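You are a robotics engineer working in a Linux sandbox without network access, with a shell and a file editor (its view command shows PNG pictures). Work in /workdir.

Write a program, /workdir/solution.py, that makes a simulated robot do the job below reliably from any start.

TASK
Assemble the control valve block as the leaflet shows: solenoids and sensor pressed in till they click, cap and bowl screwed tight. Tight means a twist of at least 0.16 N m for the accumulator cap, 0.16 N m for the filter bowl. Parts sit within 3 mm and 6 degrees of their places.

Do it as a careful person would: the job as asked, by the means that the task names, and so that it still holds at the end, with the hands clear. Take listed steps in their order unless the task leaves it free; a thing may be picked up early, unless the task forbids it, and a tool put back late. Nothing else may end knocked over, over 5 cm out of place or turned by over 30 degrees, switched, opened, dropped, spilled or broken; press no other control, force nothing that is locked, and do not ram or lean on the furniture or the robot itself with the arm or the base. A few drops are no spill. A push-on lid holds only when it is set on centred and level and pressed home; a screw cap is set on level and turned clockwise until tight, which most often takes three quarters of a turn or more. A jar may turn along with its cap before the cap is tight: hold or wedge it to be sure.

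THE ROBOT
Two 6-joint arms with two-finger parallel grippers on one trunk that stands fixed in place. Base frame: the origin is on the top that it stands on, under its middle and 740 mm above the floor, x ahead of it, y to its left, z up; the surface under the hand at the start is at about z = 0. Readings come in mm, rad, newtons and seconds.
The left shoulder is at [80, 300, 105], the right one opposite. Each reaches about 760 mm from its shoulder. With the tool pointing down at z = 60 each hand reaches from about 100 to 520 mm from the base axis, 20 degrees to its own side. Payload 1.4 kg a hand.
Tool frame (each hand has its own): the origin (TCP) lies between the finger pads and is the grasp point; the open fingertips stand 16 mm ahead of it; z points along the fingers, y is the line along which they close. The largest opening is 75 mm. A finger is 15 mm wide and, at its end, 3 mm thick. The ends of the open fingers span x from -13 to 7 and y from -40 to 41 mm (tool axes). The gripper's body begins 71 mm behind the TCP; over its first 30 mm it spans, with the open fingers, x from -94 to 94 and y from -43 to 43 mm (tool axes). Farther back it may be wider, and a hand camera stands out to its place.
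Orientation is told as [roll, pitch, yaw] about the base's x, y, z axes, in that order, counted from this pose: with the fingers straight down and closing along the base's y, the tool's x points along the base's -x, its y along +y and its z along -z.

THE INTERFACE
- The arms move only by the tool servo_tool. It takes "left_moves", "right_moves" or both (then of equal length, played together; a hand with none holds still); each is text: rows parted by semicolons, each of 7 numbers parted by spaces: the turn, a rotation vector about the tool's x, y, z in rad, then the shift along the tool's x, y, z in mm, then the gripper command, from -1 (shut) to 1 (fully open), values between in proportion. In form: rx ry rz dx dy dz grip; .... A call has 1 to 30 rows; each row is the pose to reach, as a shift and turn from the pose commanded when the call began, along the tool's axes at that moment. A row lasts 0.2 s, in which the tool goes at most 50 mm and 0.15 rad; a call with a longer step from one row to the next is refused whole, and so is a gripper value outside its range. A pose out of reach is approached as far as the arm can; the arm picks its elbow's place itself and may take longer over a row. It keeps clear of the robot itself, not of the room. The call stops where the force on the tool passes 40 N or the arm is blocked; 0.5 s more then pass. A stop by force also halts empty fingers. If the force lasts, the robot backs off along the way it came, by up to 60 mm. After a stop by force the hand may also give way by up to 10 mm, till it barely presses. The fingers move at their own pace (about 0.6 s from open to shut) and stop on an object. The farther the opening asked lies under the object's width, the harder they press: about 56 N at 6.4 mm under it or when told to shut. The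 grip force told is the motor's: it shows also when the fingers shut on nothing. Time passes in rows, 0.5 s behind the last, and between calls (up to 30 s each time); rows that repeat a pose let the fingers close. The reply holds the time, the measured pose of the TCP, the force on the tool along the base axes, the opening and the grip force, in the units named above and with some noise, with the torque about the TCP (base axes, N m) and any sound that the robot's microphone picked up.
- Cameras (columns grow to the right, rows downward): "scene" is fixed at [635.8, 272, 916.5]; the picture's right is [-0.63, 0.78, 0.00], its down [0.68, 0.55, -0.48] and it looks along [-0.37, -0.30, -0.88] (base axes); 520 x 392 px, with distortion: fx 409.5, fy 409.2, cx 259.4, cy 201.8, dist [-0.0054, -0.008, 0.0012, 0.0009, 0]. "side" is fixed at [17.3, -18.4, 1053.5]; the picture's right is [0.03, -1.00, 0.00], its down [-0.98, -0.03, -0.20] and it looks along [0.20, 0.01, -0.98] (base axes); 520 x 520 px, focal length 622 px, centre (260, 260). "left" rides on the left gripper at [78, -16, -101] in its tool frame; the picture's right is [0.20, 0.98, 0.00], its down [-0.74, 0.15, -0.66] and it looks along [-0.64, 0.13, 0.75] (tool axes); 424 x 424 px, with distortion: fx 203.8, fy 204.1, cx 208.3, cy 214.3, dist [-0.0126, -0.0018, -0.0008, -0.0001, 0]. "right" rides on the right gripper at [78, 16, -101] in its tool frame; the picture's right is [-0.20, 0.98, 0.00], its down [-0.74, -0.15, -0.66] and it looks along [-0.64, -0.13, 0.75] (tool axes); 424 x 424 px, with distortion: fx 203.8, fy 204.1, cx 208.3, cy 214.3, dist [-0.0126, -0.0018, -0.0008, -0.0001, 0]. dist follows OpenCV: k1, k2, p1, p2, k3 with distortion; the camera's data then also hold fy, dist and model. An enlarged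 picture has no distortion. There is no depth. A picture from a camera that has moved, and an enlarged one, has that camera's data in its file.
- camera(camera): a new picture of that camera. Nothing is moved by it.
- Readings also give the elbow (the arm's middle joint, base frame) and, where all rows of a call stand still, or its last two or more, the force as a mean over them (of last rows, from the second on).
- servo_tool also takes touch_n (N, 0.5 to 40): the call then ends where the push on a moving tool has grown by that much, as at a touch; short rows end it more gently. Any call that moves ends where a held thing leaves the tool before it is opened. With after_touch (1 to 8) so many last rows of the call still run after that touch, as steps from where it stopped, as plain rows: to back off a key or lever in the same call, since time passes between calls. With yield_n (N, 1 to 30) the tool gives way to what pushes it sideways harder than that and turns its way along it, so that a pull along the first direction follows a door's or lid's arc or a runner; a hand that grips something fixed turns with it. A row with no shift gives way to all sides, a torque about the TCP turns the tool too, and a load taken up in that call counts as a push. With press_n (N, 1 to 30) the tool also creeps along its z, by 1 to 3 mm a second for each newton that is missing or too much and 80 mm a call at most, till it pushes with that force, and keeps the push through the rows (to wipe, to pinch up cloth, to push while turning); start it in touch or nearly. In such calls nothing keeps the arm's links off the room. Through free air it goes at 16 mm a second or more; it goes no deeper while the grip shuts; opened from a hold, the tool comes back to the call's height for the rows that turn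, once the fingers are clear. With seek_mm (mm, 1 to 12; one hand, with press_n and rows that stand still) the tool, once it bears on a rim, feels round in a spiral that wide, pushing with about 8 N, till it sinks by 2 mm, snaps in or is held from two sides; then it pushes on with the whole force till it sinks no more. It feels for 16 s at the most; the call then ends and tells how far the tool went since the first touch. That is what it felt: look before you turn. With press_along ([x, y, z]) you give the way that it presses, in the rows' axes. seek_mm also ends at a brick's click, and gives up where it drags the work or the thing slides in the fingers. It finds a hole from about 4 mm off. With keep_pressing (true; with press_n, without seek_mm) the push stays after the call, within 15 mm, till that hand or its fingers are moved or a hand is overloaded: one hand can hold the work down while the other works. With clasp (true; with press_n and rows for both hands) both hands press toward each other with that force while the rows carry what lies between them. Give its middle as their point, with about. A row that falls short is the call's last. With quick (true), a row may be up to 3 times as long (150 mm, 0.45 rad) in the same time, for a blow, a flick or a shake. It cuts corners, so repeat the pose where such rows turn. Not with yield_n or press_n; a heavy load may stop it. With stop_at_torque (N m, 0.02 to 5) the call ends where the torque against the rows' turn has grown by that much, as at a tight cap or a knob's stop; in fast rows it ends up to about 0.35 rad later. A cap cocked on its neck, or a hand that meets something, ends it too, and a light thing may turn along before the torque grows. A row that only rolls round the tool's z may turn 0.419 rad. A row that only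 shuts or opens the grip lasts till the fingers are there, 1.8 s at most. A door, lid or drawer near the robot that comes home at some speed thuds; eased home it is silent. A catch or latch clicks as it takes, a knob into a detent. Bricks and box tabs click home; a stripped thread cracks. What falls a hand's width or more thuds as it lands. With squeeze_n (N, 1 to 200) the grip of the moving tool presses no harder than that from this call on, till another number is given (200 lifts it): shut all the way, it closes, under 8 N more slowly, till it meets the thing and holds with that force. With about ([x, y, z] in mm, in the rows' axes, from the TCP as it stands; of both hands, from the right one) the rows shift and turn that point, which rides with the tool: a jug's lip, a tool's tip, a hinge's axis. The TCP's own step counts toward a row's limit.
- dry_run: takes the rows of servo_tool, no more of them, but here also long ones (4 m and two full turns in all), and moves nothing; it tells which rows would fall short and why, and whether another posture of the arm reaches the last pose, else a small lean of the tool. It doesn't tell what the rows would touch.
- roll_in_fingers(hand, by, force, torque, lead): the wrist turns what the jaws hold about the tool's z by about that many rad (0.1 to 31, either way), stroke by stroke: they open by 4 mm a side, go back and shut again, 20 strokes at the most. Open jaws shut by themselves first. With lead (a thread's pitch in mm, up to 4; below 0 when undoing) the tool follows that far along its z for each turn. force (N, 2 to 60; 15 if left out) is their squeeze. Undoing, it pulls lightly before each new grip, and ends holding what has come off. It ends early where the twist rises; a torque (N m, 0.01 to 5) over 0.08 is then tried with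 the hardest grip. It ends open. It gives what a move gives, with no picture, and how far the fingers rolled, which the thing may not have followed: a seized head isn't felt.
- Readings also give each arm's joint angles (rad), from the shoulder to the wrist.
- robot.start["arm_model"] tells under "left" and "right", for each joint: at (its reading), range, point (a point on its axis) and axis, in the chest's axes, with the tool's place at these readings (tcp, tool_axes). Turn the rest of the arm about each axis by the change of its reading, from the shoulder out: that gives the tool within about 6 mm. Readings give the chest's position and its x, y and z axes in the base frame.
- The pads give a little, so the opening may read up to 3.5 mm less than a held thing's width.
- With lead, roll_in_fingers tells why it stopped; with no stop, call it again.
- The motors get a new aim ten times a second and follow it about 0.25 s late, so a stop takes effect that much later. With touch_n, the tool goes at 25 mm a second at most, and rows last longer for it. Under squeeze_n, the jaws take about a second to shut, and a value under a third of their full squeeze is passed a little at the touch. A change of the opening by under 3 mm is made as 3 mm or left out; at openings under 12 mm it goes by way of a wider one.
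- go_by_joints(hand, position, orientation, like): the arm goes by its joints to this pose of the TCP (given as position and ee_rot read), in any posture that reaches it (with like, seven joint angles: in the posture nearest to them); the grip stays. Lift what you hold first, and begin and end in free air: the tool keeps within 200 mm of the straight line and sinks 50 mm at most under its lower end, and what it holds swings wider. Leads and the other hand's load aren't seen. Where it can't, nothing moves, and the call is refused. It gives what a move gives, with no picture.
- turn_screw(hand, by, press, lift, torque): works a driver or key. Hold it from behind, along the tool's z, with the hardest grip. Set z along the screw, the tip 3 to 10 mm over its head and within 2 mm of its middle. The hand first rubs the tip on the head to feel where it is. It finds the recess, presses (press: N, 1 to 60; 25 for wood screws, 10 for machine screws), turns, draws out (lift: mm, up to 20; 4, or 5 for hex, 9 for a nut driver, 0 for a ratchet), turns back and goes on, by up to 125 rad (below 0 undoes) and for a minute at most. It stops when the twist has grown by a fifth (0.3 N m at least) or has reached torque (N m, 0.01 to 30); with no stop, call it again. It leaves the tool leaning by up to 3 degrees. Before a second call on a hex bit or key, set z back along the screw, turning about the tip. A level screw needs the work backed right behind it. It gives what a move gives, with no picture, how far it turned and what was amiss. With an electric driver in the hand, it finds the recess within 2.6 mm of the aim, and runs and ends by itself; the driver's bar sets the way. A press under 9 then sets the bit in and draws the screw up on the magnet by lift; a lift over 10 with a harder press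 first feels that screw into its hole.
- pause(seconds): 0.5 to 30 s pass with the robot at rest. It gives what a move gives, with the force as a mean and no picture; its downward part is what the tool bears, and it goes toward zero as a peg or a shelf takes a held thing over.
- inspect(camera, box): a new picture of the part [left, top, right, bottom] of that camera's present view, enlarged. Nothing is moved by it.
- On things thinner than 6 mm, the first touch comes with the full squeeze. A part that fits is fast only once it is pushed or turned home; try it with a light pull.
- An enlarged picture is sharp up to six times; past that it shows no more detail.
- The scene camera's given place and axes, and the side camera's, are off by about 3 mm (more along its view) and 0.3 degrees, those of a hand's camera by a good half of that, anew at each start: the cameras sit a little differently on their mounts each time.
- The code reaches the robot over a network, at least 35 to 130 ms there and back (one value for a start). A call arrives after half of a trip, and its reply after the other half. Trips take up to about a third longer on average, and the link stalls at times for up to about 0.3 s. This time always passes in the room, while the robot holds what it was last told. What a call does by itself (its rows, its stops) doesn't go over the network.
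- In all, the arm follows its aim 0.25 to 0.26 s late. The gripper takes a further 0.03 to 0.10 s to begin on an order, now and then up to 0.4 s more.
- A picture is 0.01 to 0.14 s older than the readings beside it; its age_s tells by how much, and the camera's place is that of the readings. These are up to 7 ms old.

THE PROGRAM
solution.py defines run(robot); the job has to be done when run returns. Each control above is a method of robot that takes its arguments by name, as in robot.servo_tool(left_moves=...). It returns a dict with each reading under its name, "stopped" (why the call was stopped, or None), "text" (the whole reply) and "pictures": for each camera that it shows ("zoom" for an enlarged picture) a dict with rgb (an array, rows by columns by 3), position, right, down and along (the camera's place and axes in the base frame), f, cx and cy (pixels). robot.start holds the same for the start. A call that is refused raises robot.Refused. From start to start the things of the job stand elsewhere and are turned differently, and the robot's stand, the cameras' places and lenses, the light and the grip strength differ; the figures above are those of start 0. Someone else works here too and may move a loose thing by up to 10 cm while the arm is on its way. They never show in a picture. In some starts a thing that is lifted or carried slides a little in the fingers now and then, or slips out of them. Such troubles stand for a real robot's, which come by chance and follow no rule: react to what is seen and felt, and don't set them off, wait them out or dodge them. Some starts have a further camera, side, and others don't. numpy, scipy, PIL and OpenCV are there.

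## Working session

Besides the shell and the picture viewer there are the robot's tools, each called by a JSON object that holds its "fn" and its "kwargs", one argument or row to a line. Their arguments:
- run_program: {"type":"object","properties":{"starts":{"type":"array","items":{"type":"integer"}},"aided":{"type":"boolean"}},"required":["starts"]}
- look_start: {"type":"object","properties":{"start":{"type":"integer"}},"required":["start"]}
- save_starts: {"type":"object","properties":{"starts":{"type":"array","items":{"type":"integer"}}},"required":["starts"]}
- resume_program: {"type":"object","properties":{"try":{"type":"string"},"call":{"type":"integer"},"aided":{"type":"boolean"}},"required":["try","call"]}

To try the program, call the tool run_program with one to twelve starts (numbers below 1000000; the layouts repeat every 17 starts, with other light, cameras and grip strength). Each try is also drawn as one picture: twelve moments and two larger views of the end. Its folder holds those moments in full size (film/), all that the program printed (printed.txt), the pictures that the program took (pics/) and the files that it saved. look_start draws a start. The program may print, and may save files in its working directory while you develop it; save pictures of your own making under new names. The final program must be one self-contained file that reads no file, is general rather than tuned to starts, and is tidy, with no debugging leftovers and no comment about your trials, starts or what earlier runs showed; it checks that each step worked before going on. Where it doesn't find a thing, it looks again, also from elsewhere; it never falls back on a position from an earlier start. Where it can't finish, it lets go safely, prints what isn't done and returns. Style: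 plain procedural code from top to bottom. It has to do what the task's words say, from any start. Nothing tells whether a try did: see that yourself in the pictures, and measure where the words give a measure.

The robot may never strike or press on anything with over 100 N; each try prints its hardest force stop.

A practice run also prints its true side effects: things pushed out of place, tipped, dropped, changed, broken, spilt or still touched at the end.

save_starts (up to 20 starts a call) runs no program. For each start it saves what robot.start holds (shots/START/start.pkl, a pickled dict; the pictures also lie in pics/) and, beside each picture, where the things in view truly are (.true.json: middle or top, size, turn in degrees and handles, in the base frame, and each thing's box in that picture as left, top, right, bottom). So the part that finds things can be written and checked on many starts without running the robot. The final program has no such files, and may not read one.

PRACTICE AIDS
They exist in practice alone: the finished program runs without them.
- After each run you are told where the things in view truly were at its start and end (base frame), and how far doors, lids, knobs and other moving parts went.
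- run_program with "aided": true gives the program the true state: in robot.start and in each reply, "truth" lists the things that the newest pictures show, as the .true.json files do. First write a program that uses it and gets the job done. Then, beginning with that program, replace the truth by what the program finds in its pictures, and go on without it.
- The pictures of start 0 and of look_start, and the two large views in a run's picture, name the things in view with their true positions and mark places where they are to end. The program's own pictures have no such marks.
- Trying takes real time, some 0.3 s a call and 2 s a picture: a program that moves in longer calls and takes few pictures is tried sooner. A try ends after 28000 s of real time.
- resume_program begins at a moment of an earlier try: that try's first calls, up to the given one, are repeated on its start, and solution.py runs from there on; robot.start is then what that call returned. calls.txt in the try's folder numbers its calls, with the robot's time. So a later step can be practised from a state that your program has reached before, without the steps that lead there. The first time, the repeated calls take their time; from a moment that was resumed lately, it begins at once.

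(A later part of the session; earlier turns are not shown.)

```bash
cd /workdir; cat src/d_plan.py src/e_find.py
```

```text
# ---------------------------------------------------------------- keeping clear

def box_points(low, high, counts):
    return np.stack(np.meshgrid(*[np.linspace(*v) for v in zip(low, high, counts)]), -1).reshape(-1, 3)


@lru_cache(None)
def hand_points(hand, width):
    """Points all over the fingers at this opening, the gripper's body, the wrist and the camera."""
    pieces = [box_points((-94, -44, -85), (8, 44, -62), (7, 6, 2)), box_points((-73, -29, -140), (-15, 29, -110), (3, 3, 2)),
              box_points((-135, -35, -205), (-10, 35, -140), (4, 3, 3)),
              box_points((25, -20, -122), (101, 20, -87), (6, 3, 3)) - [0, 17 * SIDE[hand], 0]]
    for z in (16, 11, 5, -2, -10, -19, -29, -40, -52):
        back, thick = (np.interp(-z, (-16, 6, 52), values) for values in ((-5, -25, -80), (3, 7.5, 27)))
        row = box_points((back, width / 2, z), (7, width / 2 + thick, z), (int((7 - back) / 9) + 2, 2, 1))
        pieces += [row, row * [1, -1, 1]]
    return np.vstack(pieces)


def posts(skip=None):
    """Upright cylinders, as x, y, radius and top, round everything small that stands in the way."""
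    found = [(0, 0, 32, 1100), (0, 0, 68, 70)] + [(*arm_base(hand)[:2], 52, 150) for hand in HANDS]
    found += [(*point[:2], 9, 25) for point in S.holders]
    found += [(*carry(block_pose(), (*neck, 0))[:2], 17, BLOCK_TOP + NECK_TOP) for neck in (ACCUMULATOR, FILTER)]
    for part in S.parts:
        if part is not skip and part.pose is not None:
            radius, height, slope = RADIUS[part.kind], HEIGHT[part.kind], np.hypot(*part.pose[:2, 2])
            for z in (np.linspace(0, height, 5) if slope > 0.1 else [height]):
                x, y, top = carry(part.pose, z * UP)
                found.append((x, y, radius, top + slope * radius))
    return np.array(found)


def gap(points, cylinders):
    """How near these points come to the cylinders, the block or the leaflet."""
    low, high = points.min(0) - 30, points.max(0) + 30
    x, y, radius, top = cylinders.T
    near = cylinders[(x + radius > low[0]) & (x - radius < high[0]) & (y + radius > low[1]) & (y - radius < high[1])
                     & (top > low[2])]
    aside = np.linalg.norm(points[:, None, :2] - near[:, :2], axis=2) - near[:, 2]
    least = np.maximum(aside, points[:, 2:] - near[:, 3]).min(initial=30.0)
    x, y, z = carry(inverse(block_pose()), points).T
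    for (x0, x1, y0, y1), top in ((BLOCK_FACE, 0), (BLOCK_PLATE, BOLT_TOP - BLOCK_TOP)):
        least = min(least, np.max([x0 - x, x - x1, y0 - y, y - y1, z - top], 0).min())
    if S.leaflet is not None:
        (x, y, z), (width, depth, height) = carry(inverse(S.leaflet), points).T, LEAFLET
        face = (z * depth - x * height) / np.hypot(depth, height)
        least = min(least, np.max([face, np.abs(y) - width / 2, z - height], 0).min() - 4)
    return least


def hand_gap(hand, T, width, cylinders):
    """The room round a hand and what it holds."""
    arm = S.arms[hand]
    points = hand_points(hand, round(width))
    if arm.held is not None:
        points = np.vstack([points, part_hull(arm.held.kind, arm.hold)])
    other = (*arm_base(HANDS[hand == 'left'])[:2], 75, 450)
    points = carry(T, points)
    near = np.linalg.norm(points - carry(T, TIP), axis=1) < 45
    return min(gap(points, np.vstack([cylinders, other])), (points[:, 2] + np.where(near, 12, 0)).min())


def route(hand, start, end, height, radius):
    """Poses from start to end by way of a height, swinging at no more than a radius."""
    ends = []
    for T in (start, end):
        T = raised(T, max(0.0, height - carry(T, TIP)[2]))
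        out = (carry(T, TIP) - arm_base(hand)) * [1, 1, 0]
        excess = np.linalg.norm(out) - np.clip(np.linalg.norm(out), 170, radius)
        ends.append([T, pose(T[:3, 3] - excess * unit(out), T[:3, :3])])
    stops = [start] + [within_reach(hand, T) for T in ends[0] + ends[1][::-1]] + [end]
    if any(T is None for T in stops):
        return None
    poses = [T for a, b in zip(stops, stops[1:]) for T in arc(hand, a, b)]
    return None if any(T is None for T in poses) else poses


def travel(hand, goal, width=None):
    """Go to a pose in free air by the lowest way that keeps clear, and change the opening on the way."""
    arm, start, cylinders = S.arms[hand], hand_pose(hand), posts()
    widths = {arm.width, arm.width if width is None else width}
    needed = min([14] + [hand_gap(hand, T, w, cylinders) - 3 for T in (start, goal) for w in widths])
    best, most = None, -np.inf
    for height, radius in [(h, r) for r in (700, 400) for h in (105, 125, 150, 175)] + [(200, 330)]:
        poses = route(hand, start, goal, height, radius)
        if poses is not None:
            room = min(hand_gap(hand, T, w, cylinders) for T in poses for w in widths)
            if room > most:
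                best, most = poses, room
            if room >= needed:
                break
    if most < min(needed, 3):
        raise Trouble('there is no clear way for the %s hand' % hand)
    arm.grip = arm.grip if width is None else width
    if follow(hand, best)['stopped']:
        raise Trouble('the %s hand was stopped on its way' % hand)


def park(hand):
    travel(hand, stance(hand, (250, 480 * SIDE[hand], 150), 0, 0.3))


def take_turn(hand):
    """Get the other hand out of this one's way."""
    if S.working not in (None, hand):
        park(S.working)
    S.working = hand


# ---------------------------------------------------------------- choosing a grasp

# For each kind: how far from its foot the fingertips take it when it stands and when it lies, and its width there.
GRASPS = {'piston': (21, 22, 24), 'cap': (10, 19, 39), 'cartridge': (22, 30, 27), 'bowl': (24, 34, 45),
          'sensor': (23, 30, 18), 'solenoid': (21, 30, 28), **{colour: (38, 45, 8) for colour in BORES}}
WIDTH = {kind: grasp[2] for kind, grasp in GRASPS.items()}
OPENING = 14.0          # how much wider than a part the fingers come down over it
LEANS = (0.37, 0.5, 0.25, 0.62, 0.1, 0.75, -0.05, -0.2)
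YAWS = sorted(np.arange(-1.8, 1.81, 0.15), key=abs)


def merit_of(hand, T, width, rises, cylinders):
    """How good a pose is to work at, by the room round the hand there and at these heights over it."""
    if min(reach_margin(hand, raised(T, rise)) for rise in rises) < 0.02:
        return -np.inf
    room = min(hand_gap(hand, raised(T, rise), width, cylinders) for rise in rises)
    return min(room, 15) - 3 * max(0, 6 - room) if room > 1.5 else -np.inf


def best_yaw(hand, tip, lean, width, rises, cylinders, tilt=np.zeros(3)):
    """The merit and pose of the best yaw for having the fingertips at a point."""
    best = (-np.inf, None)
    for yaw in YAWS:
        if 15 - 3 * abs(yaw) > best[0]:
            T = turned_about(stance(hand, tip, yaw, lean), tip, tilt)
            merit = merit_of(hand, T, width, rises, cylinders) - 3 * abs(yaw)
            best = (merit, T) if merit > best[0] else best
    return best


def best_pick(hand, part, lean):
    """The merit and pose for taking a part that stands on either end."""
    axis, height = part.pose[:3, 2], GRASPS[part.kind][0]
    tip = carry(part.pose, (height if axis[2] > 0 else HEIGHT[part.kind] - GRASPS[part.kind][1]) * UP)
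    return best_yaw(hand, tip, lean, WIDTH[part.kind] + OPENING, (0, 25, 50), posts(skip=part),
                    swing(UP, axis * np.sign(axis[2])))


def best_place(hand, part, seat, height, lean):
    """The merit and pose for putting a part in its seat, held so high and with this lean."""
    foot, cylinders = carry(block_pose(), seat.place + seat.home * UP), posts(skip=part)
    beside = cylinders[np.linalg.norm(cylinders[:, :2] - foot[:2], axis=1) > 3]
    rises = (max(0, BLOCK_TOP + 18 - foot[2] - height), seat.first - seat.home + 20)
    return best_yaw(hand, foot + height * UP, lean, WIDTH[part.kind] + 8, rises, beside)


def plan_carry(part, seat):
    """The hand and its pose for taking a standing part so that it can go straight to its seat, or None."""
    best, most = None, -np.inf
    for lean in LEANS if tilt_of(part.pose) < 0.5 else ():
        for hand in HANDS:
            cost = 12 * abs(lean - LEANS[0]) + np.linalg.norm(carry(block_pose(), seat.place) - arm_base(hand)) / 100
            if 30 - cost > most:
                merit, pick = best_pick(hand, part, lean)
                if merit + 15 - cost > most:
                    merit += best_place(hand, part, seat, GRASPS[part.kind][0], lean)[0] - cost
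                    best, most = ((hand, pick), merit) if merit > most else (best, most)
    return best


def picks(part):
    """All ways to take a part however it stands or lies, as (hand, pose), the roomiest first."""
    axis, found = part.pose[:3, 2], []
    for hand in HANDS:
        for lean in (0.7, 0.6, 0.78, 0.37, 0.15, 0.0, -0.2, -0.4, -0.6, -0.7):
            if abs(axis[2]) > 0.7:
                found.append((*best_pick(hand, part, lean), hand))
                continue
            point = carry(part.pose, GRASPS[part.kind][1] * UP)
            for way in (axis, -axis):
                R = about_z(np.arctan2(way[1], way[0])) @ about_y(-lean) @ DOWN
                lowest = point[2] - RADIUS[part.kind] + 1.5 + 6 * abs(np.sin(lean))
                T = pose(point - R @ TIP + (max(point[2] - 5, lowest) - point[2]) * UP, R)
                found.append((merit_of(hand, T, WIDTH[part.kind] + OPENING, (0, 25, 50), posts(skip=part)), T, hand))
    return [(hand, T) for merit, T, hand in sorted(found, key=lambda each: -each[0]) if merit > -np.inf]


def free_spots(hand, part):
    """Clear places on the table that this hand reaches well, those near the block first."""
    spots, cylinders = grid_of(*table_grid(35)).reshape(-1, 3), posts(skip=part)
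    away = np.linalg.norm((spots - arm_base(hand))[:, :2], axis=1)
    spots = spots[(200 < away) & (away < 430) & (spots[:, 0] > 130)]
    ring = circle((0, 0, 5), 25, 8)[0]
    spots = [spot for spot in spots if gap(spot + ring, cylinders) > 28]
    return sorted(spots, key=lambda spot: np.linalg.norm(spot - block_pose()[:3, 3]))


def landings(hand, part, hold, upright):
    """Tool poses that set a part, held so, on a clear place of the table: upright, or else on its side."""
    lean = np.arctan2(-hold[0, 2], -hold[2, 2])
    lean -= 0 if upright else np.sign(lean) * np.pi / 2
    cylinders = posts(skip=part)
    for spot in free_spots(hand, part) if abs(lean) < 1.1 else ():
        for yaw in YAWS:
            T = stance(hand, spot, yaw, lean)
            T = raised(T, -part_hull(part.kind, T @ hold)[:, 2].min())
            if merit_of(hand, T, WIDTH[part.kind] + OPENING, (0, 40), cylinders) > 9:
                yield T


def imagine(part, T, test):
    """What a test gives for the part at another pose."""
    before, part.pose = part.pose, T
    result = test()
    part.pose = before
    return result


def plan_shift(part, seat, steps):
    """The hand, its pose for taking a part and that for setting it down where it can be fitted in so many steps."""
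    def fits():
        return plan_carry(part, seat) if steps == 1 else plan_shift(part, seat, steps - 1)

    for hand, pick in picks(part):
        hold = inverse(pick) @ part.pose
        for landing in islice(landings(hand, part, hold, steps == 1), 0, 40, 5):
            if imagine(part, landing @ hold, fits):
                return hand, pick, landing
    return None


# ---------------------------------------------------------------- looking round

LOOK_HEIGHT = 135.0


def look_pose(hand, heading, radius, yaw=0.0, lean=-0.1):
    tip = arm_base(hand) * [1, 1, 0] + [radius * np.cos(heading), radius * np.sin(heading), LOOK_HEIGHT]
    return within_reach(hand, stance(hand, tip, yaw, lean))


def look_from(hand, T):
    take_turn(hand)
    travel(hand, T, 0.0)
    return snap(hand)


def find_block():
    """Sweep the table until the block's rings show. Gives the views taken."""
    views = []
    for radius in (290, 200, 370):
        for hand in HANDS:
            for heading in (-0.7, -1.15, -0.2, 0.4):
                views.append(look_from(hand, look_pose(hand, heading * SIDE[hand], radius)))
                T, merit = search_rings(views[-1], np.arange(170, 480, 5.0), np.arange(-450, 450, 5.0),
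                                        np.arange(-0.3, 0.31, 0.06))
                S.estimate[:3] = T[0, 3], T[1, 3], np.arctan2(T[1, 0], T[0, 0])
                if merit > 0.45 and sight_block(views[-1]) is not None:
                    return views
    raise Trouble('the block was not found')


def table_grid(step, centre=None, reach=None):
    """The x and y of a grid over the work area, or over the part of it round a point."""
    xs, ys = np.arange(40, S.estimate[0] + 280, step), S.estimate[1] + np.arange(-470, 470, step)
    if centre is None:
        return xs, ys
    return xs[np.abs(xs - centre[0]) < reach], ys[np.abs(ys - centre[1]) < reach]


def imagined_view(hand, T):
    view = SimpleNamespace(**vars(S.arms[hand].plain))
    view.pose = T @ view.mount
    return view


def covering_looks(xs, ys, planned=()):
    """Looks, as (hand, pose), that show every place of this grid from about two sides."""
    points = np.stack(np.meshgrid(xs, ys, [20.0]), -1).reshape(-1, 3)
    cylinders, choices = posts(), []
    for hand in HANDS:
        for heading in np.arange(-1.25, 1.3, 0.25):
            for radius, yaw in ((175, 0), (175, 1.3), (175, -1.3), (260, 0), (350, 0), (440, 0)):
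                T = look_pose(hand, heading, radius, yaw)
                if T is not None and T[0, 3] < S.estimate[0] + 150 and hand_gap(hand, T, 0, cylinders) > 20:
                    choices.append((hand, T))
    gains = np.minimum([worth(imagined_view(*look), points) for look in list(planned) + choices], 0.4)
    seen, looks = gains[:len(planned)].sum(0), list(planned)
    while True:
        added = (np.sqrt(np.minimum(seen + gains[len(planned):], 0.7)) - np.sqrt(np.minimum(seen, 0.7))).sum(1)
        if added.max() < 0.004 * len(points) + 1:
            break
        looks.append(choices[added.argmax()])
        seen = seen + gains[len(planned) + added.argmax()]
    return sorted(looks, key=lambda look: (look[0] != S.working, look[0], joint_angles(*look)[0]))


def take_looks(looks):
    views = []
    for hand, T in looks:
        views.append(look_from(hand, T))
        sight_block(views[-1])
    for view in views:
        view.pose = camera_pose(view, S.estimate)
    return [view for view in views if len(table_pixels(view)) > 60]


def survey():
    """Find the block, calibrate both arms on it, and find the parts and what else stands about."""
    for hand in HANDS:
        S.arms[hand].grip = 0.0
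        follow(hand, arc(hand, hand_pose(hand), within_reach(hand, raised(hand_pose(hand), 40))))
        S.arms[hand].plain = snap(hand)
    park('right')
    find_block()
    planned = []
    for hand in HANDS:
        out = (block_pose()[:3, 3] - arm_base(hand))[:2]
        planned += [(hand, look_pose(hand, np.arctan2(out[1], out[0]), min(np.linalg.norm(out), 450), yaw, lean))
                    for yaw, lean in ((0, 0.1), (-0.8, 0.37), (0.8, 0.2), (0, 0.65))]
    views = take_looks(covering_looks(*table_grid(25), planned))
    S.leaflet = find_leaflet(views)
    for kind, T, merit in spot_parts(views, list(PROFILES) + ['solenoid'] * 3, *table_grid(3)):
        S.parts.append(SimpleNamespace(kind=kind, pose=T if merit > 0.1 else None, last=T[:3, 3], mistaken=[],
                                       seen=False, fitted=False))
    S.holders = find_holders(views)


def search(part):
    """Find a part that is not where it was: round that place first, then all over the table."""
    for reach, least in ((135, 0.17), (240, 0.15), (2000, 0.08)):
        views = take_looks(covering_looks(*table_grid(20 if reach < 200 else 25, part.last, reach)))
        merit, T = spot_part(views, part, *table_grid(3, part.last, reach))
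        note('search', part.kind, reach, len(views), 'merit %.2f' % merit, middle_of(part.kind, T), T[:3, 2])
        if merit > least:
            part.pose, part.seen = T, False
            return
    raise Trouble('the %s was not found' % part.kind)
```

```bash
cd /workdir; cat src/f_work.py; cat dev/res.py dev/pv.py dev/replay.py dev/util.py
```

```text
# ---------------------------------------------------------------- taking a part

FINE = [3, 2, 1.6, 1.5, 1.2, 1.2]


def close_up(hand, kind, T):
    return snap(hand, middle_of(kind, T), 1.4 * np.hypot(HEIGHT[kind], 2 * RADIUS[kind]))


def best_fit(view, mask, outline, starts, spread):
    """The best of the fits from these starts; the first one is favoured."""
    fits = [fit_outline([(view, mask)], outline, T, spread, FINE) for T in starts]
    return max(fits, key=lambda fit: fit.matched * fit.share * (1.2 if fit is fits[0] else 1))


def examine(hand, part, reach):
    """Measure the pose of a loose part near where it was thought to be."""
    kind, middle, whole = part.kind, middle_of(part.kind, part.pose), snap(hand)
    sight_block(whole)
    near = np.arange(-reach, reach + 0.1, 1.5)
    grid = middle + grid_of(near, near)
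    merit = likeness_map([whole], kind, grid, part.pose[:3, 2])
    T = nudged(part.pose, np.r_[grid[np.unravel_index(merit.argmax(), merit.shape)] - middle, 0, 0, 0])
    close = close_up(hand, kind, T)
    mask, outline = clear_mask(close, part), part_outline(kind)
    if abs(T[2, 2]) > 0.7:
        fit = best_fit(close, mask, outline, [T], spread_of([3, 3, 2], [0.004, 0.004, 1e-4]))
        others = [0.2 * axis for axis in circle((0, 0, 0), 1, 8)[0]]
    else:
        starts = [turned_about(T, middle_of(kind, T), angle * UP) for angle in (0, 0.1, -0.1, 0.2, -0.2)]
        fit = best_fit(close, mask, outline, starts, spread_of([3, 3, 2], [0.01, 0.01, 0.1]))
        others = [np.pi * UP] + [angle * np.cross(UP, T[:3, 2]) for angle in (0.15, -0.15, 0.3, -0.3)]
    note('examine', kind, 'merit %.2f' % merit.max(), 'moved', middle_of(kind, fit.pose) - middle, 'at', middle_of(kind, fit.pose), fit.pose[:3, 2], 'share %.2f' % fit.share, fit.matched)
    if fit.share < 0.65:
        starts = [turned_about(T, middle_of(kind, T), vector) for vector in others]
        other = best_fit(close, mask, outline, starts, spread_of([3, 3, 2], 0.1))
        note('   tilted', middle_of(kind, other.pose), other.pose[:3, 2], 'share %.2f' % other.share, other.matched)
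        fit = other if other.share > fit.share + 0.1 else fit
    if fit.share < 0.48 or merit.max() < 0.06:
        part.pose, part.last = None, middle
        part.mistaken = part.mistaken[-2:] + [middle] * (not part.seen)
        raise Trouble('the %s is not where it was' % kind)
    part.pose, part.seen = fit.pose, True


def check_hold(hand, view):
    """Measure how the part lies in the fingers; it may have slid or swung."""
    arm, here = S.arms[hand], hand_pose(hand)
    outline, T = part_outline(arm.held.kind), here @ arm.hold
    spread = spread_of(1.5, 0.02)
    starts = [raised(T, -slid) for slid in (0, 3, 6, 9, -3)]
    fit = best_fit(view, view.free, outline, starts, spread)
    if fit.share < 0.6:
        starts = [turned_about(nudged(each, np.r_[aside * here[:3, 0], 0, 0, 0]), carry(here, TIP / 2), angle * here[:3, 1])
                  for each in starts for aside in (0, 3, -3) for angle in (0, 0.1, -0.1, 0.2, -0.2, 0.3, -0.3)]
        fit = best_fit(view, view.free, outline, starts, spread)
    d = difference(fit.pose, T)
    note('hold', 'change', d[:3] @ here[:3, :3], d[3:] @ here[:3, :3] * 57, 'share %.2f' % fit.share, fit.matched, 'w', arm.width)
    if fit.share > 0.45:
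        arm.hold = inverse(here) @ fit.pose


def take(hand, part, pick):
    """Take a part at this pose, corrected by what the camera shows on the way down, and lift it."""
    arm, kind, planned = S.arms[hand], part.kind, part.pose
    above = part_hull(kind, planned)[:, 2].max() - carry(pick, TIP)[2]

    def grasp():
        T = turned_about(pick, planned[:3, 3], swing(planned[:3, 2], part.pose[:3, 2]))
        return pose(T[:3, 3] + part.pose[:3, 3] - planned[:3, 3], T[:3, :3])

    take_turn(hand)
    travel(hand, within_reach(hand, raised(pick, max(above + 25, 70 - carry(pick, TIP)[2]))), WIDTH[kind] + OPENING)
    examine(hand, part, 12)
    if reach_margin(hand, grasp()) < -0.03 or hand_gap(hand, grasp(), arm.width, posts(skip=part)) < 0:
        raise Trouble('the %s needs another grasp' % kind)
    settle(hand, raised(grasp(), above + 8), 1.5)
    move(hand, raised(grasp(), 3))
    examine(hand, part, 3)
    settle(hand, raised(grasp(), 1), 0.8)
    set_grip(hand, 0)
    note('width', arm.width)
    if not -4.5 < arm.width - WIDTH[kind] < 1.5:
        set_grip(hand, WIDTH[kind] + OPENING)
        raise Trouble('the fingers missed the %s' % kind)
    arm.held, arm.hold, part.pose = part, inverse(hand_pose(hand)) @ part.pose, None
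    rise(hand, 40)
    check_hold(hand, close_up(hand, kind, hand_pose(hand) @ arm.hold))


def lower(hand, start, depth):
    """Lower the tool from a pose by so much, or till it is held up. Gives how far it has come."""
    aim, aside = 0.0, np.zeros(3)
    while True:
        way = hand_pose(hand)[:3, 3] - start[:3, 3]
        note('   lower', way, 'lag %.1f' % (aim + way[2]), S.arms[hand].force)
        if -way[2] > depth - 1 or aim + way[2] > 6:
            return -way[2]
        aim += np.clip(depth + way[2], 2, 4)
        aside = np.clip(aside - 0.3 * way * [1, 1, 0], -1.5, 1.5)
        move(hand, pose(start[:3, 3] + aside - aim * UP, start[:3, :3]), 3)


def let_go(hand, T, opening=8.0):
    """Ease off, open the fingers and draw them up off the part, which is then at T."""
    arm = S.arms[hand]
    move(hand, hand_pose(hand))
    part, arm.held = arm.held, None
    part.pose = T
    set_grip(hand, WIDTH[part.kind] + opening)
    rise(hand, part_hull(part.kind, T)[:, 2].max() + 18 - carry(hand_pose(hand), TIP)[2])


def set_down(hand, landing):
    """Set the held part on the table with the tool about at this pose."""
    arm = S.arms[hand]
    kind, T = arm.held.kind, landing @ arm.hold
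    axis = UP if T[2, 2] > 0.7 else unit(T[:3, 2] * [1, 1, 0])
    landing = turned_about(landing, middle_of(kind, T), swing(T[:3, 2], axis))
    landing = raised(landing, -part_hull(kind, landing @ arm.hold)[:, 2].min())
    travel(hand, raised(landing, 30))
    settle(hand, raised(landing, 14), 1.5)
    lower(hand, raised(landing, 14), 24)
    T = hand_pose(hand) @ arm.hold
    note('set down', T[:3, 3], T[:3, 2])
    let_go(hand, raised(T, -part_hull(kind, T)[:, 2].min()), OPENING)


# ---------------------------------------------------------------- putting it in

def seat_of(kind, place):
    """Heights of a part's foot over the block's face: at the first rim, safely inside, when let go, and home."""
    first, inside, free, home = {'piston': (10, 5, -5, -12), 'cap': (22, 9, 2, 0), 'cartridge': (10, 5, 1, 0),
                                 'bowl': (45, 9, 2, 0), 'sensor': (0, -3, -7, -12),
                                 'solenoid': (16, -1.5, -4, -6)}.get(kind, (0, -22, -33, -40))
    return SimpleNamespace(place=np.array([*place, 0.0]), first=first, inside=inside, free=free, home=home)


def pose_for(hand, block, foot):
    """The tool pose, yawed as it is now, at which the held part stands upright with its foot at a point of the block."""
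    here = hand_pose(hand)
    T = here @ S.arms[hand].hold
    here = turned_about(here, T[:3, 3], swing(T[:3, 2], block[:3, 2]))
    return pose(here[:3, 3] + carry(block, foot) - T[:3, 3], here[:3, :3])


def regard(hand, seat):
    """Look at the held part and its seat together. Gives the block's pose as seen from here."""
    arm = S.arms[hand]
    kind, T = arm.held.kind, hand_pose(hand) @ arm.hold
    whole = snap(hand)
    mouth = carry(block_pose(), seat.place + seat.first * UP)
    close = snap(hand, (carry(T, 0.8 * HEIGHT[kind] * UP) + mouth) / 2, HEIGHT[kind] + 45)
    block = sight_block(whole, [close], [SimpleNamespace(kind=kind, pose=T)])
    check_hold(hand, close)
    note('regard', None if block is None else difference(block, block_pose()) * [1, 1, 1, 57, 57, 57])
    return block_pose() if block is None else block


def insert(hand, seat):
    """Bring the held part into its seat. Gives the height of its foot."""
    arm = S.arms[hand]
    part, arm.held = arm.held, None
    lean = np.arctan2(-arm.hold[0, 2], -arm.hold[2, 2])
    T = best_place(hand, part, seat, carry(inverse(arm.hold), TIP)[2], lean)[1]
    arm.held = part
    if T is None:
        raise Trouble('the %s cannot be put in as it is held' % part.kind)
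    travel(hand, raised(T, seat.first - seat.home + 20))
    block = regard(hand, seat)
    for aside in [np.zeros(3)] * 2 + list(circle((0, 0, 0), 1.5, 4)[0]):
        settle(hand, pose_for(hand, block, seat.place + (seat.first + 5) * UP), 1.0)
        block = regard(hand, seat)
        start = pose_for(hand, block, seat.place + aside + (seat.first + 4) * UP)
        settle(hand, start)
        level = seat.first + 4 - lower(hand, start, seat.first + 4 - seat.free)
        note('level %.1f' % level, 'STALL' if level >= seat.inside else '')
        if level < seat.inside:
            return level
        move(hand, start)
    raise Trouble('the %s does not go in' % part.kind)


def press_home(hand):
    """Press the held part down till it clicks."""
    arm = S.arms[hand]
    for force in (18, 24, 29):
        before = hand_pose(hand)
        reply = send(hand, [arm.aim] * 12, press_n=force, press_along=list(-UP @ arm.aim[:3, :3]))
        note('press', force, difference(hand_pose(hand), before)[:3], arm.force, heard(reply))
        if 'snap' in heard(reply) or 'click' in heard(reply):
            return
    raise Trouble('the %s does not click' % arm.held.kind)


def seated_level(hand, part, seat):
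    """How high the foot of a part stands in its seat; None if it is not seen upright there."""
    whole, close = snap(hand), close_up(hand, part.kind, part.pose)
    block = sight_block(whole, [close])
    block = block_pose() if block is None else block
    hidden = {'piston': 23, 'cartridge': 11, 'cap': 0, 'bowl': 0, 'sensor': 12, 'solenoid': 6}.get(part.kind, 38)

    def outline(eye):
        points, tangents, tints = part_outline(part.kind)(eye)
        shown = points[:, 2] >= hidden
        return points[shown], tangents[shown], tints[shown]

    starts = [block @ pose(seat.place + (seat.home + z) * UP) for z in (0, 2.5, 5, 7.5, 10)]
    fit = best_fit(close, clear_mask(close, part), outline, starts, spread_of([1, 1, 2], [0.02, 0.02, 1e-4]))
    T = inverse(block) @ fit.pose
    note('seat', part.kind, T[:3, 3] - seat.place - seat.home * UP, T[:2, 2] * 57, 'share %.2f' % fit.share, fit.matched)
    return T[2, 3] if fit.share > 0.35 and tilt_of(T) < 0.08 and np.hypot(*(T[:3, 3] - seat.place)[:2]) < 2.5 else None


# ---------------------------------------------------------------- screwing

PITCH = 1.5
TIGHT = 0.4         # N m; well over what is asked, since the joints' friction shows in the reading


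def plan_strokes(part, tip):
    """The hand, its lean and the yaws from which and to which it can turn a part about the upright."""
    cylinders, best = posts(skip=part), (0, None)
    cylinders = cylinders[np.linalg.norm(cylinders[:, :2] - tip[:2], axis=1) > 3]
    for lean in (0.0, 0.15, 0.3):
        for hand in sorted(HANDS, key=lambda h: np.linalg.norm(tip - arm_base(h))):
            first = None
            for yaw in np.arange(1.6, -1.61, -0.1):
                good = merit_of(hand, stance(hand, tip, yaw, lean), WIDTH[part.kind] + 12, (0, 8), cylinders) > 6
                first = None if not good else yaw if first is None else first
                if good and first - yaw > best[0] + 0.3 * (best[1] is not None and best[1][:2] != (hand, lean)):
                    best = (first - yaw, (hand, lean, first, yaw))
    if best[0] < 0.6:
        raise Trouble('there is no room to turn the %s' % part.kind)
    return best[1]


def stroke(hand, tip, lean, first, last):
    """Turn what the fingers hold clockwise, bearing lightly on it. Gives the twist at the end."""
    arm, yaw = S.arms[hand], first
    while yaw > last and arm.torque[2] < TIGHT:
        yaw -= 0.3 if arm.torque[2] < 0.11 else 0.04
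        yaw = max(yaw, last)
        T = stance(hand, tip - (2.5 + PITCH * (first - yaw) / (2 * np.pi)) * UP, yaw, lean)
        reply = follow(hand, [T], 10)
        note('   turn %.2f' % yaw, difference(T, hand_pose(hand))[[0, 1, 2, 5]] * [1, 1, 1, 1000], arm.torque[2], arm.force, arm.width)
        if reply['stopped']:
            raise Trouble('the turn was stopped')
    twist = arm.torque[2]
    move(hand, hand_pose(hand))
    return twist


def screw_tight(part, seat, level):
    """Screw a cap or bowl down, stroke by stroke, till it is both tight and home."""
    height, width = GRASPS[part.kind][0] + 1, WIDTH[part.kind]
    hand, lean, first, last = plan_strokes(part, carry(block_pose(), seat.place + height * UP))
    note('screw', hand, lean, first, last)
    take_turn(hand)
    tip = carry(block_pose(), seat.place + (level + height) * UP)
    travel(hand, within_reach(hand, raised(stance(hand, tip, first, lean), HEIGHT[part.kind] - height + 18)), width + 12)
    settle(hand, within_reach(hand, raised(stance(hand, tip, first, lean), HEIGHT[part.kind] - height + 6)), 1.5)
    for _ in range(int(36 / (first - last)) + 1):
        tip = carry(block_pose(), seat.place + (level + height) * UP)
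        follow(hand, arc(hand, hand_pose(hand), stance(hand, tip, first, lean)), 14)
        settle(hand, stance(hand, tip, first, lean), 1.0)
        set_grip(hand, 0)
        twist = stroke(hand, tip, lean, first, last) if abs(S.arms[hand].width - width) < 4 else 0.0
        set_grip(hand, width + 12)
        level = seated_level(hand, part, seat)
        if level is None:
            raise Trouble('the %s does not sit on its neck' % part.kind)
        part.pose = block_pose() @ pose(seat.place + level * UP)
        if twist >= TIGHT and level < seat.home + 3:
            rise(hand, HEIGHT[part.kind] - height + 18)
            return
    raise Trouble('the %s does not get tight' % part.kind)


# ---------------------------------------------------------------- the job

STEPS = [('piston', ACCUMULATOR), ('cap', ACCUMULATOR), ('cartridge', FILTER), ('bowl', FILTER), ('sensor', SENSOR_PORT),
         *BORES.items(), *[('solenoid', place) for place in BORES.values()]]


def fetch(kind, seat):
    """Get a part of this kind into a hand that can put it in its seat. Gives the hand."""
    for _ in range(4):
        loose = [part for part in S.parts if part.kind == kind and not part.fitted]
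        part = min(loose, key=lambda part: 1e4 if part.pose is None else 1e3 * tilt_of(part.pose)
                   + np.linalg.norm(part.pose[:3, 3] - carry(block_pose(), seat.place)))
        if part.pose is None:
            search(part)
        plan = plan_carry(part, seat) or next(filter(None, (plan_shift(part, seat, n) for n in (1, 2, 3))), None)
        if plan is None:
            raise Trouble('the %s cannot be reached' % kind)
        hand, pick, *landing = plan
        note('=====', kind, hand, joint_angles(hand, pick), [(joint_angles(hand, T), T[:3, 3]) for T in landing])
        take(hand, part, pick)
        if not landing:
            return hand
        set_down(hand, landing[0])
    raise Trouble('the %s does not stay upright' % kind)


def fit_part(kind, seat):
    hand = fetch(kind, seat)
    part, level = S.arms[hand].held, insert(hand, seat)
    if kind in ('sensor', 'solenoid'):
        press_home(hand)
    let_go(hand, block_pose() @ pose(seat.place + (level if kind in ('cap', 'bowl') else seat.home) * UP))
    part.fitted = True
    level = seated_level(hand, part, seat)
    if kind in ('cap', 'bowl'):
        screw_tight(part, seat, level)


def get_clear():
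    """After a step has failed: draw the hand up, and set down what it holds."""
    hand = S.working
    arm = S.arms[hand]
    lowest = carry(hand_pose(hand), TIP)[2] - (0 if arm.held is None else 45)
    rise(hand, np.clip(125 - lowest, 5, 90))
    if arm.held is not None:
        part, arm.held = arm.held, None
        landing = next(chain(landings(hand, part, arm.hold, True), landings(hand, part, arm.hold, False)), None)
        arm.held = part
        if landing is None:
            raise Trouble('there is no place for the %s' % part.kind)
        set_down(hand, landing)


def run(robot):
    begin(robot)
    survey()
    note('block', S.estimate[:3], [(p.kind, p.last[:2], p.pose is not None) for p in S.parts], len(S.holders))
    work(STEPS)


def work(steps):
    for kind, place in steps:
        for attempt in range(6):
            checkpoint()
            try:
                fit_part(kind, seat_of(kind, place))
                break
            except Trouble as trouble:
                print(S.robot.n, trouble)
                note('TROUBLE', trouble)
                get_clear()
        else:
            break
    park(S.working)
"""res.py run state_call : prints a header that restores S from that checkpoint"""
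import sys,pickle,base64,zlib,numpy as np
d=pickle.load(open('/workdir/runs/%s/state_%s.pkl'%(sys.argv[1],sys.argv[2]),'rb'))
for a in d['arms'].values():
    for k in ('view','plain'):
        v=getattr(a,k,None)
        if v is not None: v.rgb=np.zeros((1,1,3),np.float32); v.maps=None
print('''
def restore(robot):
    import pickle, base64, zlib
    vars(S).clear(); vars(S).update(pickle.loads(zlib.decompress(base64.b64decode(%r))))
    S.robot = robot
    if 'left_position' in robot.start: take_readings(robot.start)
    for arm in S.arms.values():
        arm.aim = arm.read
        if arm.held is None: arm.grip = arm.width
'''%base64.b64encode(zlib.compress(pickle.dumps(d))).decode())
"""pv.py run out cols n1 n2 ... : sheet of the pictures taken at those calls (a-b = all in range)"""
from replay import *
run='/workdir/runs/'+sys.argv[1]; want=set()
for a in sys.argv[4:]:
    lo,_,hi=a.partition('-'); want|=set(range(int(lo),int(hi or lo)+1))
log=pickle.load(open(run+'/log.pkl','rb'))
fs=[f for f in sorted(glob.glob(run+'/pics/*.png'), key=lambda f:(int(os.path.basename(f).split('_')[0]),f)) if not os.path.basename(f).startswith('000')]
k=0; ims=[]
for n,name,kw,r,dt in log:
    if name in('camera','inspect'):
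        if n in want:
            im=cv2.resize(np.array(Image.open(fs[k]).convert('RGB')),(424,424),interpolation=cv2.INTER_AREA); cv2.putText(im,str(n),(4,18),0,.6,(255,255,0),2); ims.append(im)
        k+=1
sheet(ims,int(sys.argv[3]),'/tmp/'+sys.argv[2]+'.png',min(1,1400/424/int(sys.argv[3])))
import sys, os, time
from util import *
SRC=sorted(glob.glob('/workdir/src/[a-y]_*.py'))
def build(ns=None):
    ns = {} if ns is None else ns
    ns.setdefault('note', lambda *a: None); ns.setdefault('checkpoint', lambda *a: None)
    for f in SRC: exec(compile(open(f).read(), f, 'exec'), ns)
    return ns
def events(run):
    """yields (n,name,kw,reply with pictures)"""
    log=pickle.load(open(run+'/log.pkl','rb'))
    fs=sorted(glob.glob(run+'/pics/*.png'), key=lambda f:(int(os.path.basename(f).split('_')[0]),f))
    first={os.path.basename(f)[4:-4]:f for f in fs if os.path.basename(f).startswith('000')}
    rest=[f for f in fs if not os.path.basename(f).startswith('000')]
    k=0
    for n,name,kw,r,dt in log:
        r=dict(r); r['pictures']={}
        for c,p in r['cams'].items():
            p=dict(p)
            if name=='start': f=first.get(c)
            else: f=rest[k]; k+=1
            if f is None: continue
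            p['rgb']=np.array(Image.open(f).convert('RGB')); p['file']=f
            r['pictures'][c]=p
        yield n,name,kw,r
class Dummy:
    def __init__(s,start): s.start=start
def survey_views(ns,run):
    S=ns['S']; views=[]
    for n,name,kw,r in events(run):
        if name=='start':
            ns['begin'](Dummy(r)); truth=r.get('truth')
            views+=[S.arms[h].view for h in ('left','right')]
            for v,h in zip(views,('left','right')): v.file=r['pictures'][h]['file']
        elif name in('camera','inspect'):
            h=kw['camera']
            if h in S.arms:
                p=list(r['pictures'].values())[0]
                v=ns['make_view'](h,p); v.file=p['file']; v.truth=r.get('truth'); views.append(v)
        elif 'left_position' in r: ns['take_readings'](r)
    return views,truth
def draw(ns,v,pts,col=(255,0,255),im=None,scale=2):
    if im is None: im=cv2.resize(np.clip(v.rgb,0,255).astype(np.uint8),None,fx=scale,fy=scale,interpolation=cv2.INTER_CUBIC)
    for u in (ns['project'](v,pts)+.5)*scale-.5:
        if np.all(np.abs(u)<5000): cv2.circle(im,(int(u[0]*16),int(u[1]*16)),12,col,-1,cv2.LINE_AA,4)
    return im
KIND={'accumulator piston':'piston','accumulator cap':'cap','filter cartridge':'cartridge','filter bowl':'bowl','pressure sensor':'sensor','shift solenoid':'solenoid',
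 'green valve spool':'green','red valve spool':'red','blue valve spool':'blue','yellow valve spool':'yellow'}
def true_parts(ns,truth):
    out=[]
    for t in truth:
        if t['name'] in KIND:
            k=KIND[t['name']]; c=np.array(t['centre'],float)
            out.append((k,np.r_[c[:2],4. if k in('red','yellow') else 0.]))
    return out
def calibrate(ns,views):
    S=ns['S']; res=[ns['search_rings'](v,np.arange(200,380,5.),np.arange(-220,320,5.),np.arange(-.1,.11,.1)) for v in views]
    order=np.argsort([-r[1] for r in res]); S.estimate[:2]=res[order[0]][0][:2,3]
    for i in order: views[i].sighted=ns['sight_block'](views[i]) is not None
    for v in views:
        v.pose=ns['camera_pose'](v,S.estimate)
import numpy as np, json, cv2, glob, pickle
from PIL import Image
np.set_printoptions(precision=2,suppress=True,linewidth=200)
def load(png):
    p=json.load(open(png[:-4]+'.json')); p['rgb']=np.array(Image.open(png).convert('RGB'))
    for k in ('position','right','down','along','dist'):
        if k in p: p[k]=np.array(p[k],float)
    return p
def ray(p,u,v):
    d=p['right']*(u-p['cx'])/p['f']+p['down']*(v-p['cy'])/p.get('fy',p['f'])+p['along']; return d/np.linalg.norm(d)
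def tri(ps,uvs):
    A=np.zeros((3,3));b=np.zeros(3)
    for p,uv in zip(ps,uvs):
        d=ray(p,*uv);M=np.eye(3)-np.outer(d,d);A+=M;b+=M@p['position']
    return np.linalg.solve(A,b)
def sheet(ims,cols,out,scale=1):
    ims=[Image.fromarray(i) if isinstance(i,np.ndarray) else Image.open(i) for i in ims]
    w=max(i.size[0] for i in ims);h=max(i.size[1] for i in ims)
    W=Image.new('RGB',(w*cols,h*((len(ims)+cols-1)//cols)))
    for j,im in enumerate(ims): W.paste(im,((j%cols)*w,(j//cols)*h))
    if scale!=1: W=W.resize((int(W.size[0]*scale),int(W.size[1]*scale)),Image.LANCZOS)
    W.save(out)
```

View /tmp/a.png

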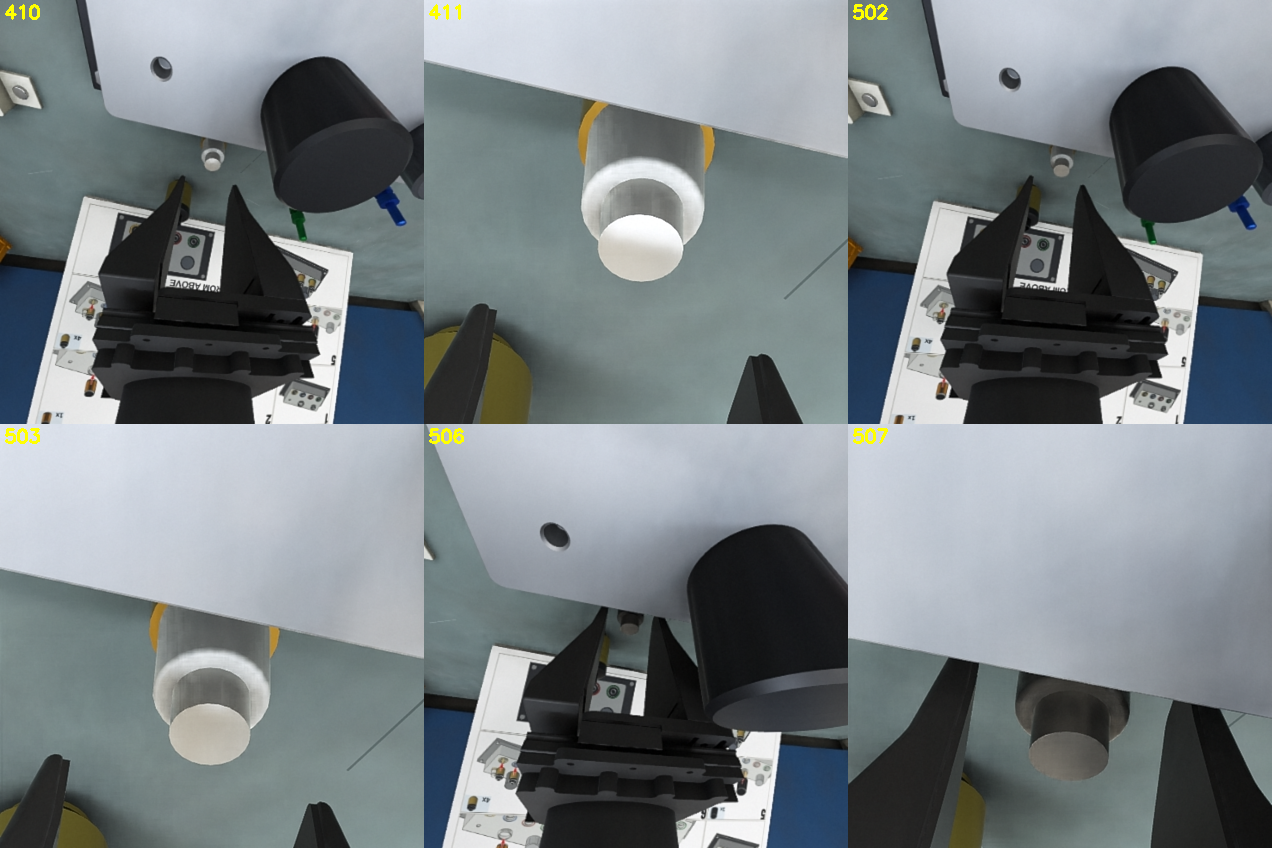

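View /tmp/b.png

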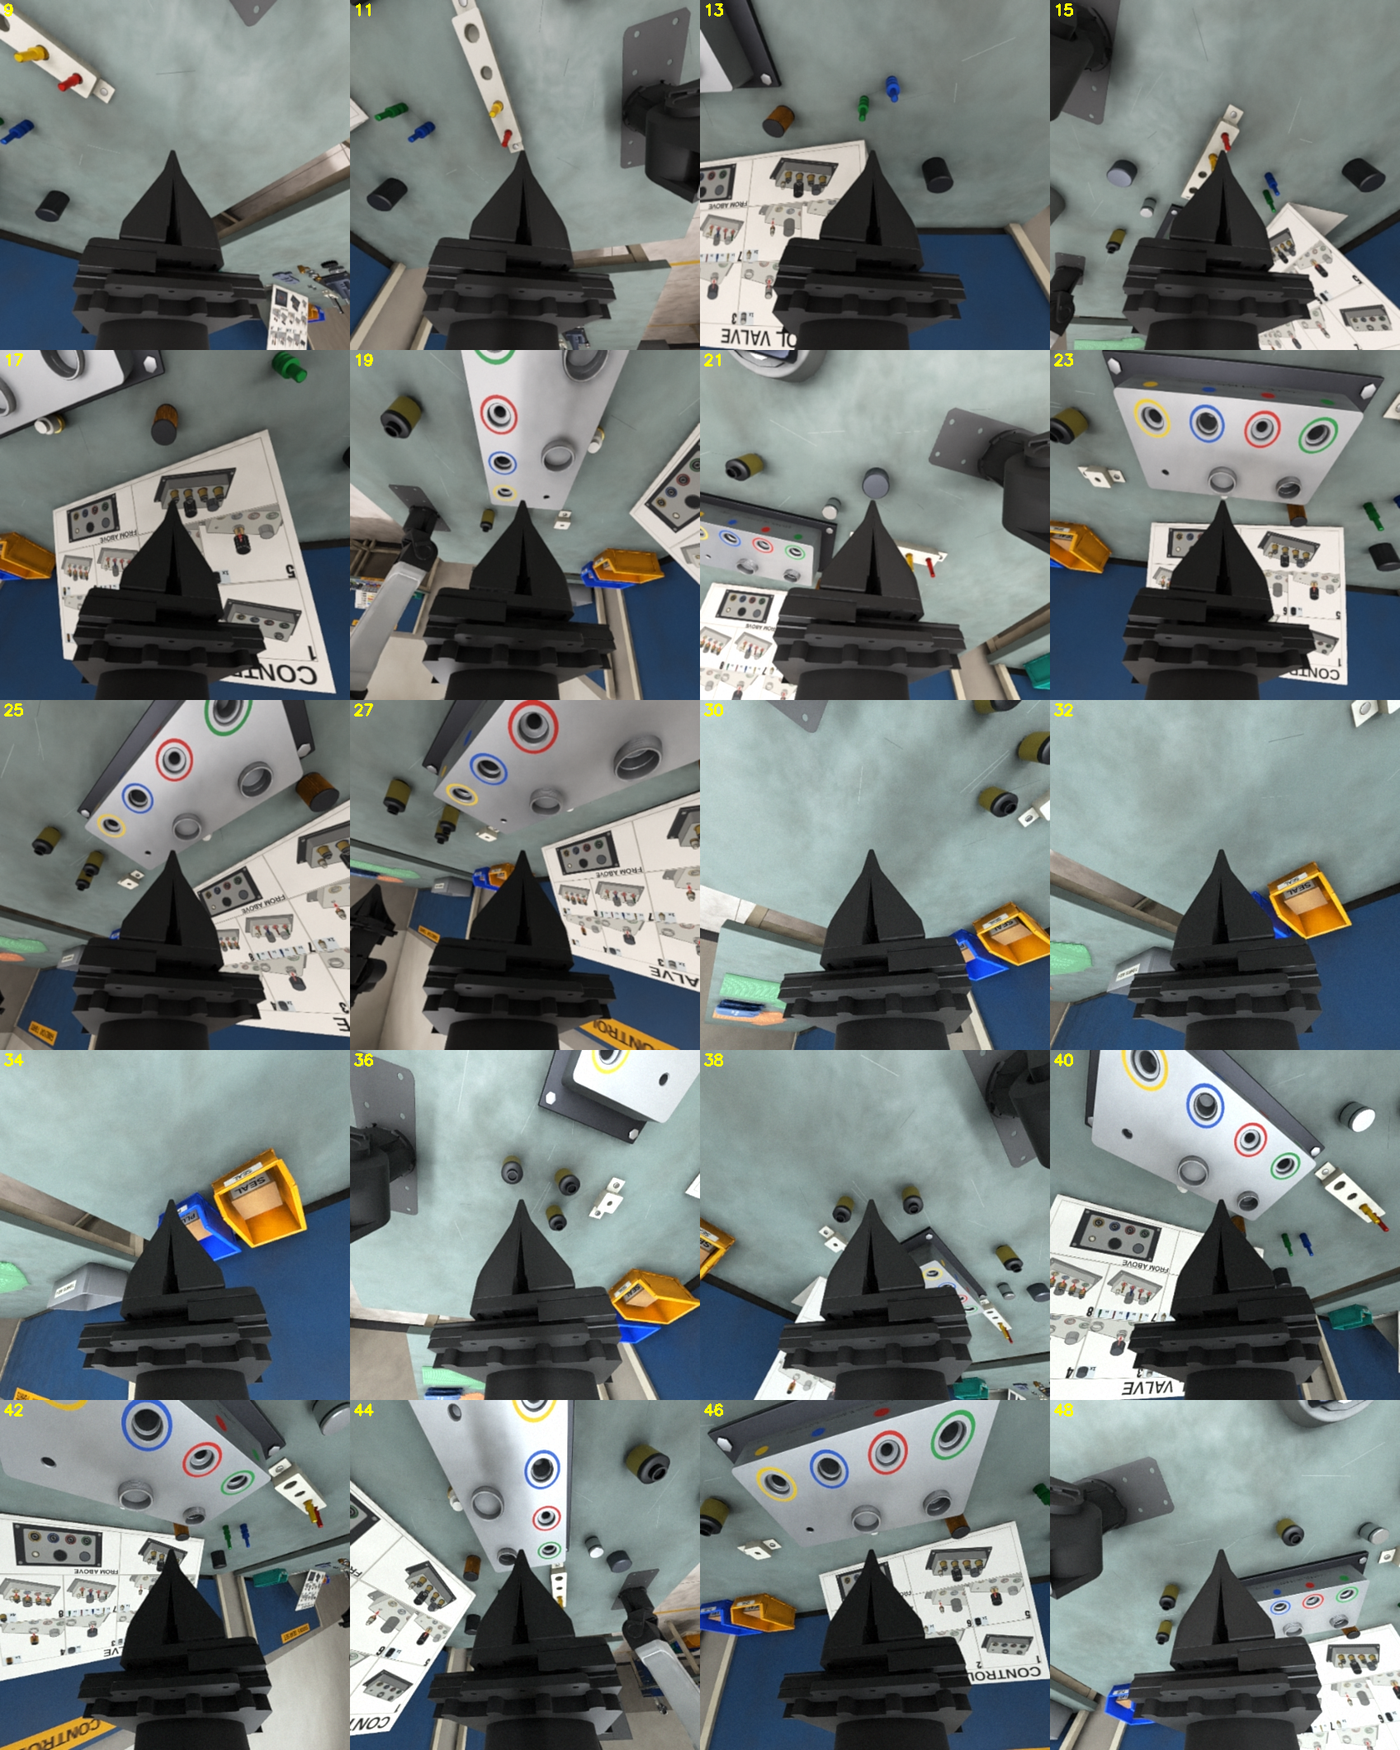

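```bash
cd /workdir; ls runs; ls runs/016_start5 | head -50; grep -E "=====|TROUBLE|search|examine|tilted" runs/016_start5/notes.txt | tail -40 | cut -c1-220
```

```text
002_start0
003_start1
004_start8
006_start0
007_start1
007_start13
007_start17
007_start2
007_start4
008_start17
009_start1
010_start0
010_start1
010_start3
010_start8
011_start10
011_start11
011_start12
011_start13
011_start14
011_start15
011_start2
011_start4
011_start5
011_start6
011_start7
011_start9
012_start0
013_start0
014_start0
014_start3
015_start3
016_start0
016_start3
016_start5
016_start8
calls.txt
film
film.png
log.pkl
notes.txt
pics
printed.txt
solution.py
state_227.pkl
state_254.pkl
state_408.pkl
state_412.pkl
state_425.pkl
state_44.pkl
state_441.pkl
state_473.pkl
state_489.pkl
state_74.pkl
77 examine cap merit 0.47 moved [-1.35  0.79  0.11] at [176.65 180.46  14.11] [-0.01  0.    1.  ] share 0.94 182
82 examine cap merit 0.47 moved [ 0.43 -0.62 -0.01] at [177.07 179.84  14.1 ] [-0.01  0.    1.  ] share 0.97 181
227 ===== cartridge left [-0.1   0.34  1.78  0.65  1.57 -0.  ] []
230 examine cartridge merit 0.63 moved [ 0.56  3.05 -0.23] at [457.56 344.72  22.27] [ 0. -0.  1.] share 0.77 209
234 examine cartridge merit 0.49 moved [ 0.24 -1.25  0.28] at [457.79 343.47  22.55] [ 0. -0.  1.] share 0.78 209
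254 ===== bowl left [ 0.27 -0.08  2.24  0.88  1.22 -1.27] []
257 examine bowl merit 0.39 moved [-0.88  0.71  0.98] at [294.12 213.38  26.98] [-0.  0.  1.] share 0.88 222
261 examine bowl merit 0.49 moved [ 0.38 -0.4  -0.74] at [294.5  212.98  26.24] [-0.  0.  1.] share 0.95 232
408 ===== sensor left [0.72 0.65 1.28 1.02 1.74 0.74] []
411 examine sensor merit 0.21 moved [11.74  3.08 -0.82] at [405.74   8.74  21.18] [-0. -0.  1.] share 0.13 30
411    tilted [405.29   7.78  21.87] [ 0.02 -0.18  0.98] share 0.16 37
411 TROUBLE the sensor is not where it was
421 search sensor 135 4 merit 0.30 [265.   -24.56  78.  ] [0. 0. 1.]
421 ===== sensor right [0.93 0.09 1.86 0.82 1.57 0.  ] []
424 examine sensor merit 0.13 moved [ -5.7  -11.99  -0.95] at [259.3  -36.55  77.05] [-0. -0.  1.] share 0.14 32
424    tilted [258.67 -37.17  78.78] [-0.17 -0.17  0.97] share 0.22 49
424 TROUBLE the sensor is not where it was
436 search sensor 135 5 merit 0.18 [262.   -36.74  78.  ] [0. 0. 1.]
436 ===== sensor right [0.92 0.04 1.91 0.82 1.57 0.  ] []
440 examine sensor merit 0.18 moved [ 0.08 -5.58 -1.04] at [262.08 -42.32  76.96] [-0. -0.  1.] share 0.16 38
440    tilted [262.12 -42.87  77.05] [ 0.02 -0.14  0.99] share 0.21 49
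440 TROUBLE the sensor is not where it was
452 search sensor 135 5 merit 0.15 [274.   65.4  66.5] [-0.98  0.2   0.  ]
469 search sensor 240 8 merit 0.18 [253.  -30.5  78. ] [0. 0. 1.]
469 ===== sensor right [0.95 0.04 1.91 0.82 1.57 0.  ] []
472 examine sensor merit 0.16 moved [  5.73 -10.66  -0.48] at [258.73 -41.16  77.52] [-0. -0.  1.] share 0.16 38
472    tilted [258.99 -41.68  79.09] [-0.03 -0.2   0.98] share 0.21 48
472 TROUBLE the sensor is not where it was
484 search sensor 135 5 merit 0.19 [259.   80.5  78. ] [0. 0. 1.]
484 ===== sensor right [1.09 0.42 1.44 0.91 1.57 0.  ] []
488 examine sensor merit 0.09 moved [  1.22 -11.69   0.39] at [260.22  68.81  78.39] [-0.  0.  1.] share 0.12 29
488    tilted [261.12  68.68  78.13] [-0.   -0.21  0.98] share 0.19 43
488 TROUBLE the sensor is not where it was
500 search sensor 135 5 merit 0.24 [391.     5.56  22.  ] [0. 0. 1.]
500 ===== sensor left [0.73 0.64 1.3  1.01 1.74 0.74] []
503 examine sensor merit 0.11 moved [4.06 1.51 0.72] at [395.06   7.08  22.72] [-0.  0.  1.] share 0.59 137
503    tilted [395.35   7.11  22.06] [-0.22 -0.04  0.97] share 0.40 89
507 examine sensor merit 0.00 moved [-2.95 -2.42  0.04] at [392.11   4.66  22.77] [-0.  0.  1.] share 0.12 29
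507    tilted [393.21   6.26  22.82] [0.05 0.01 1.  ] share 0.36 88
507 TROUBLE the sensor is not where it was
```

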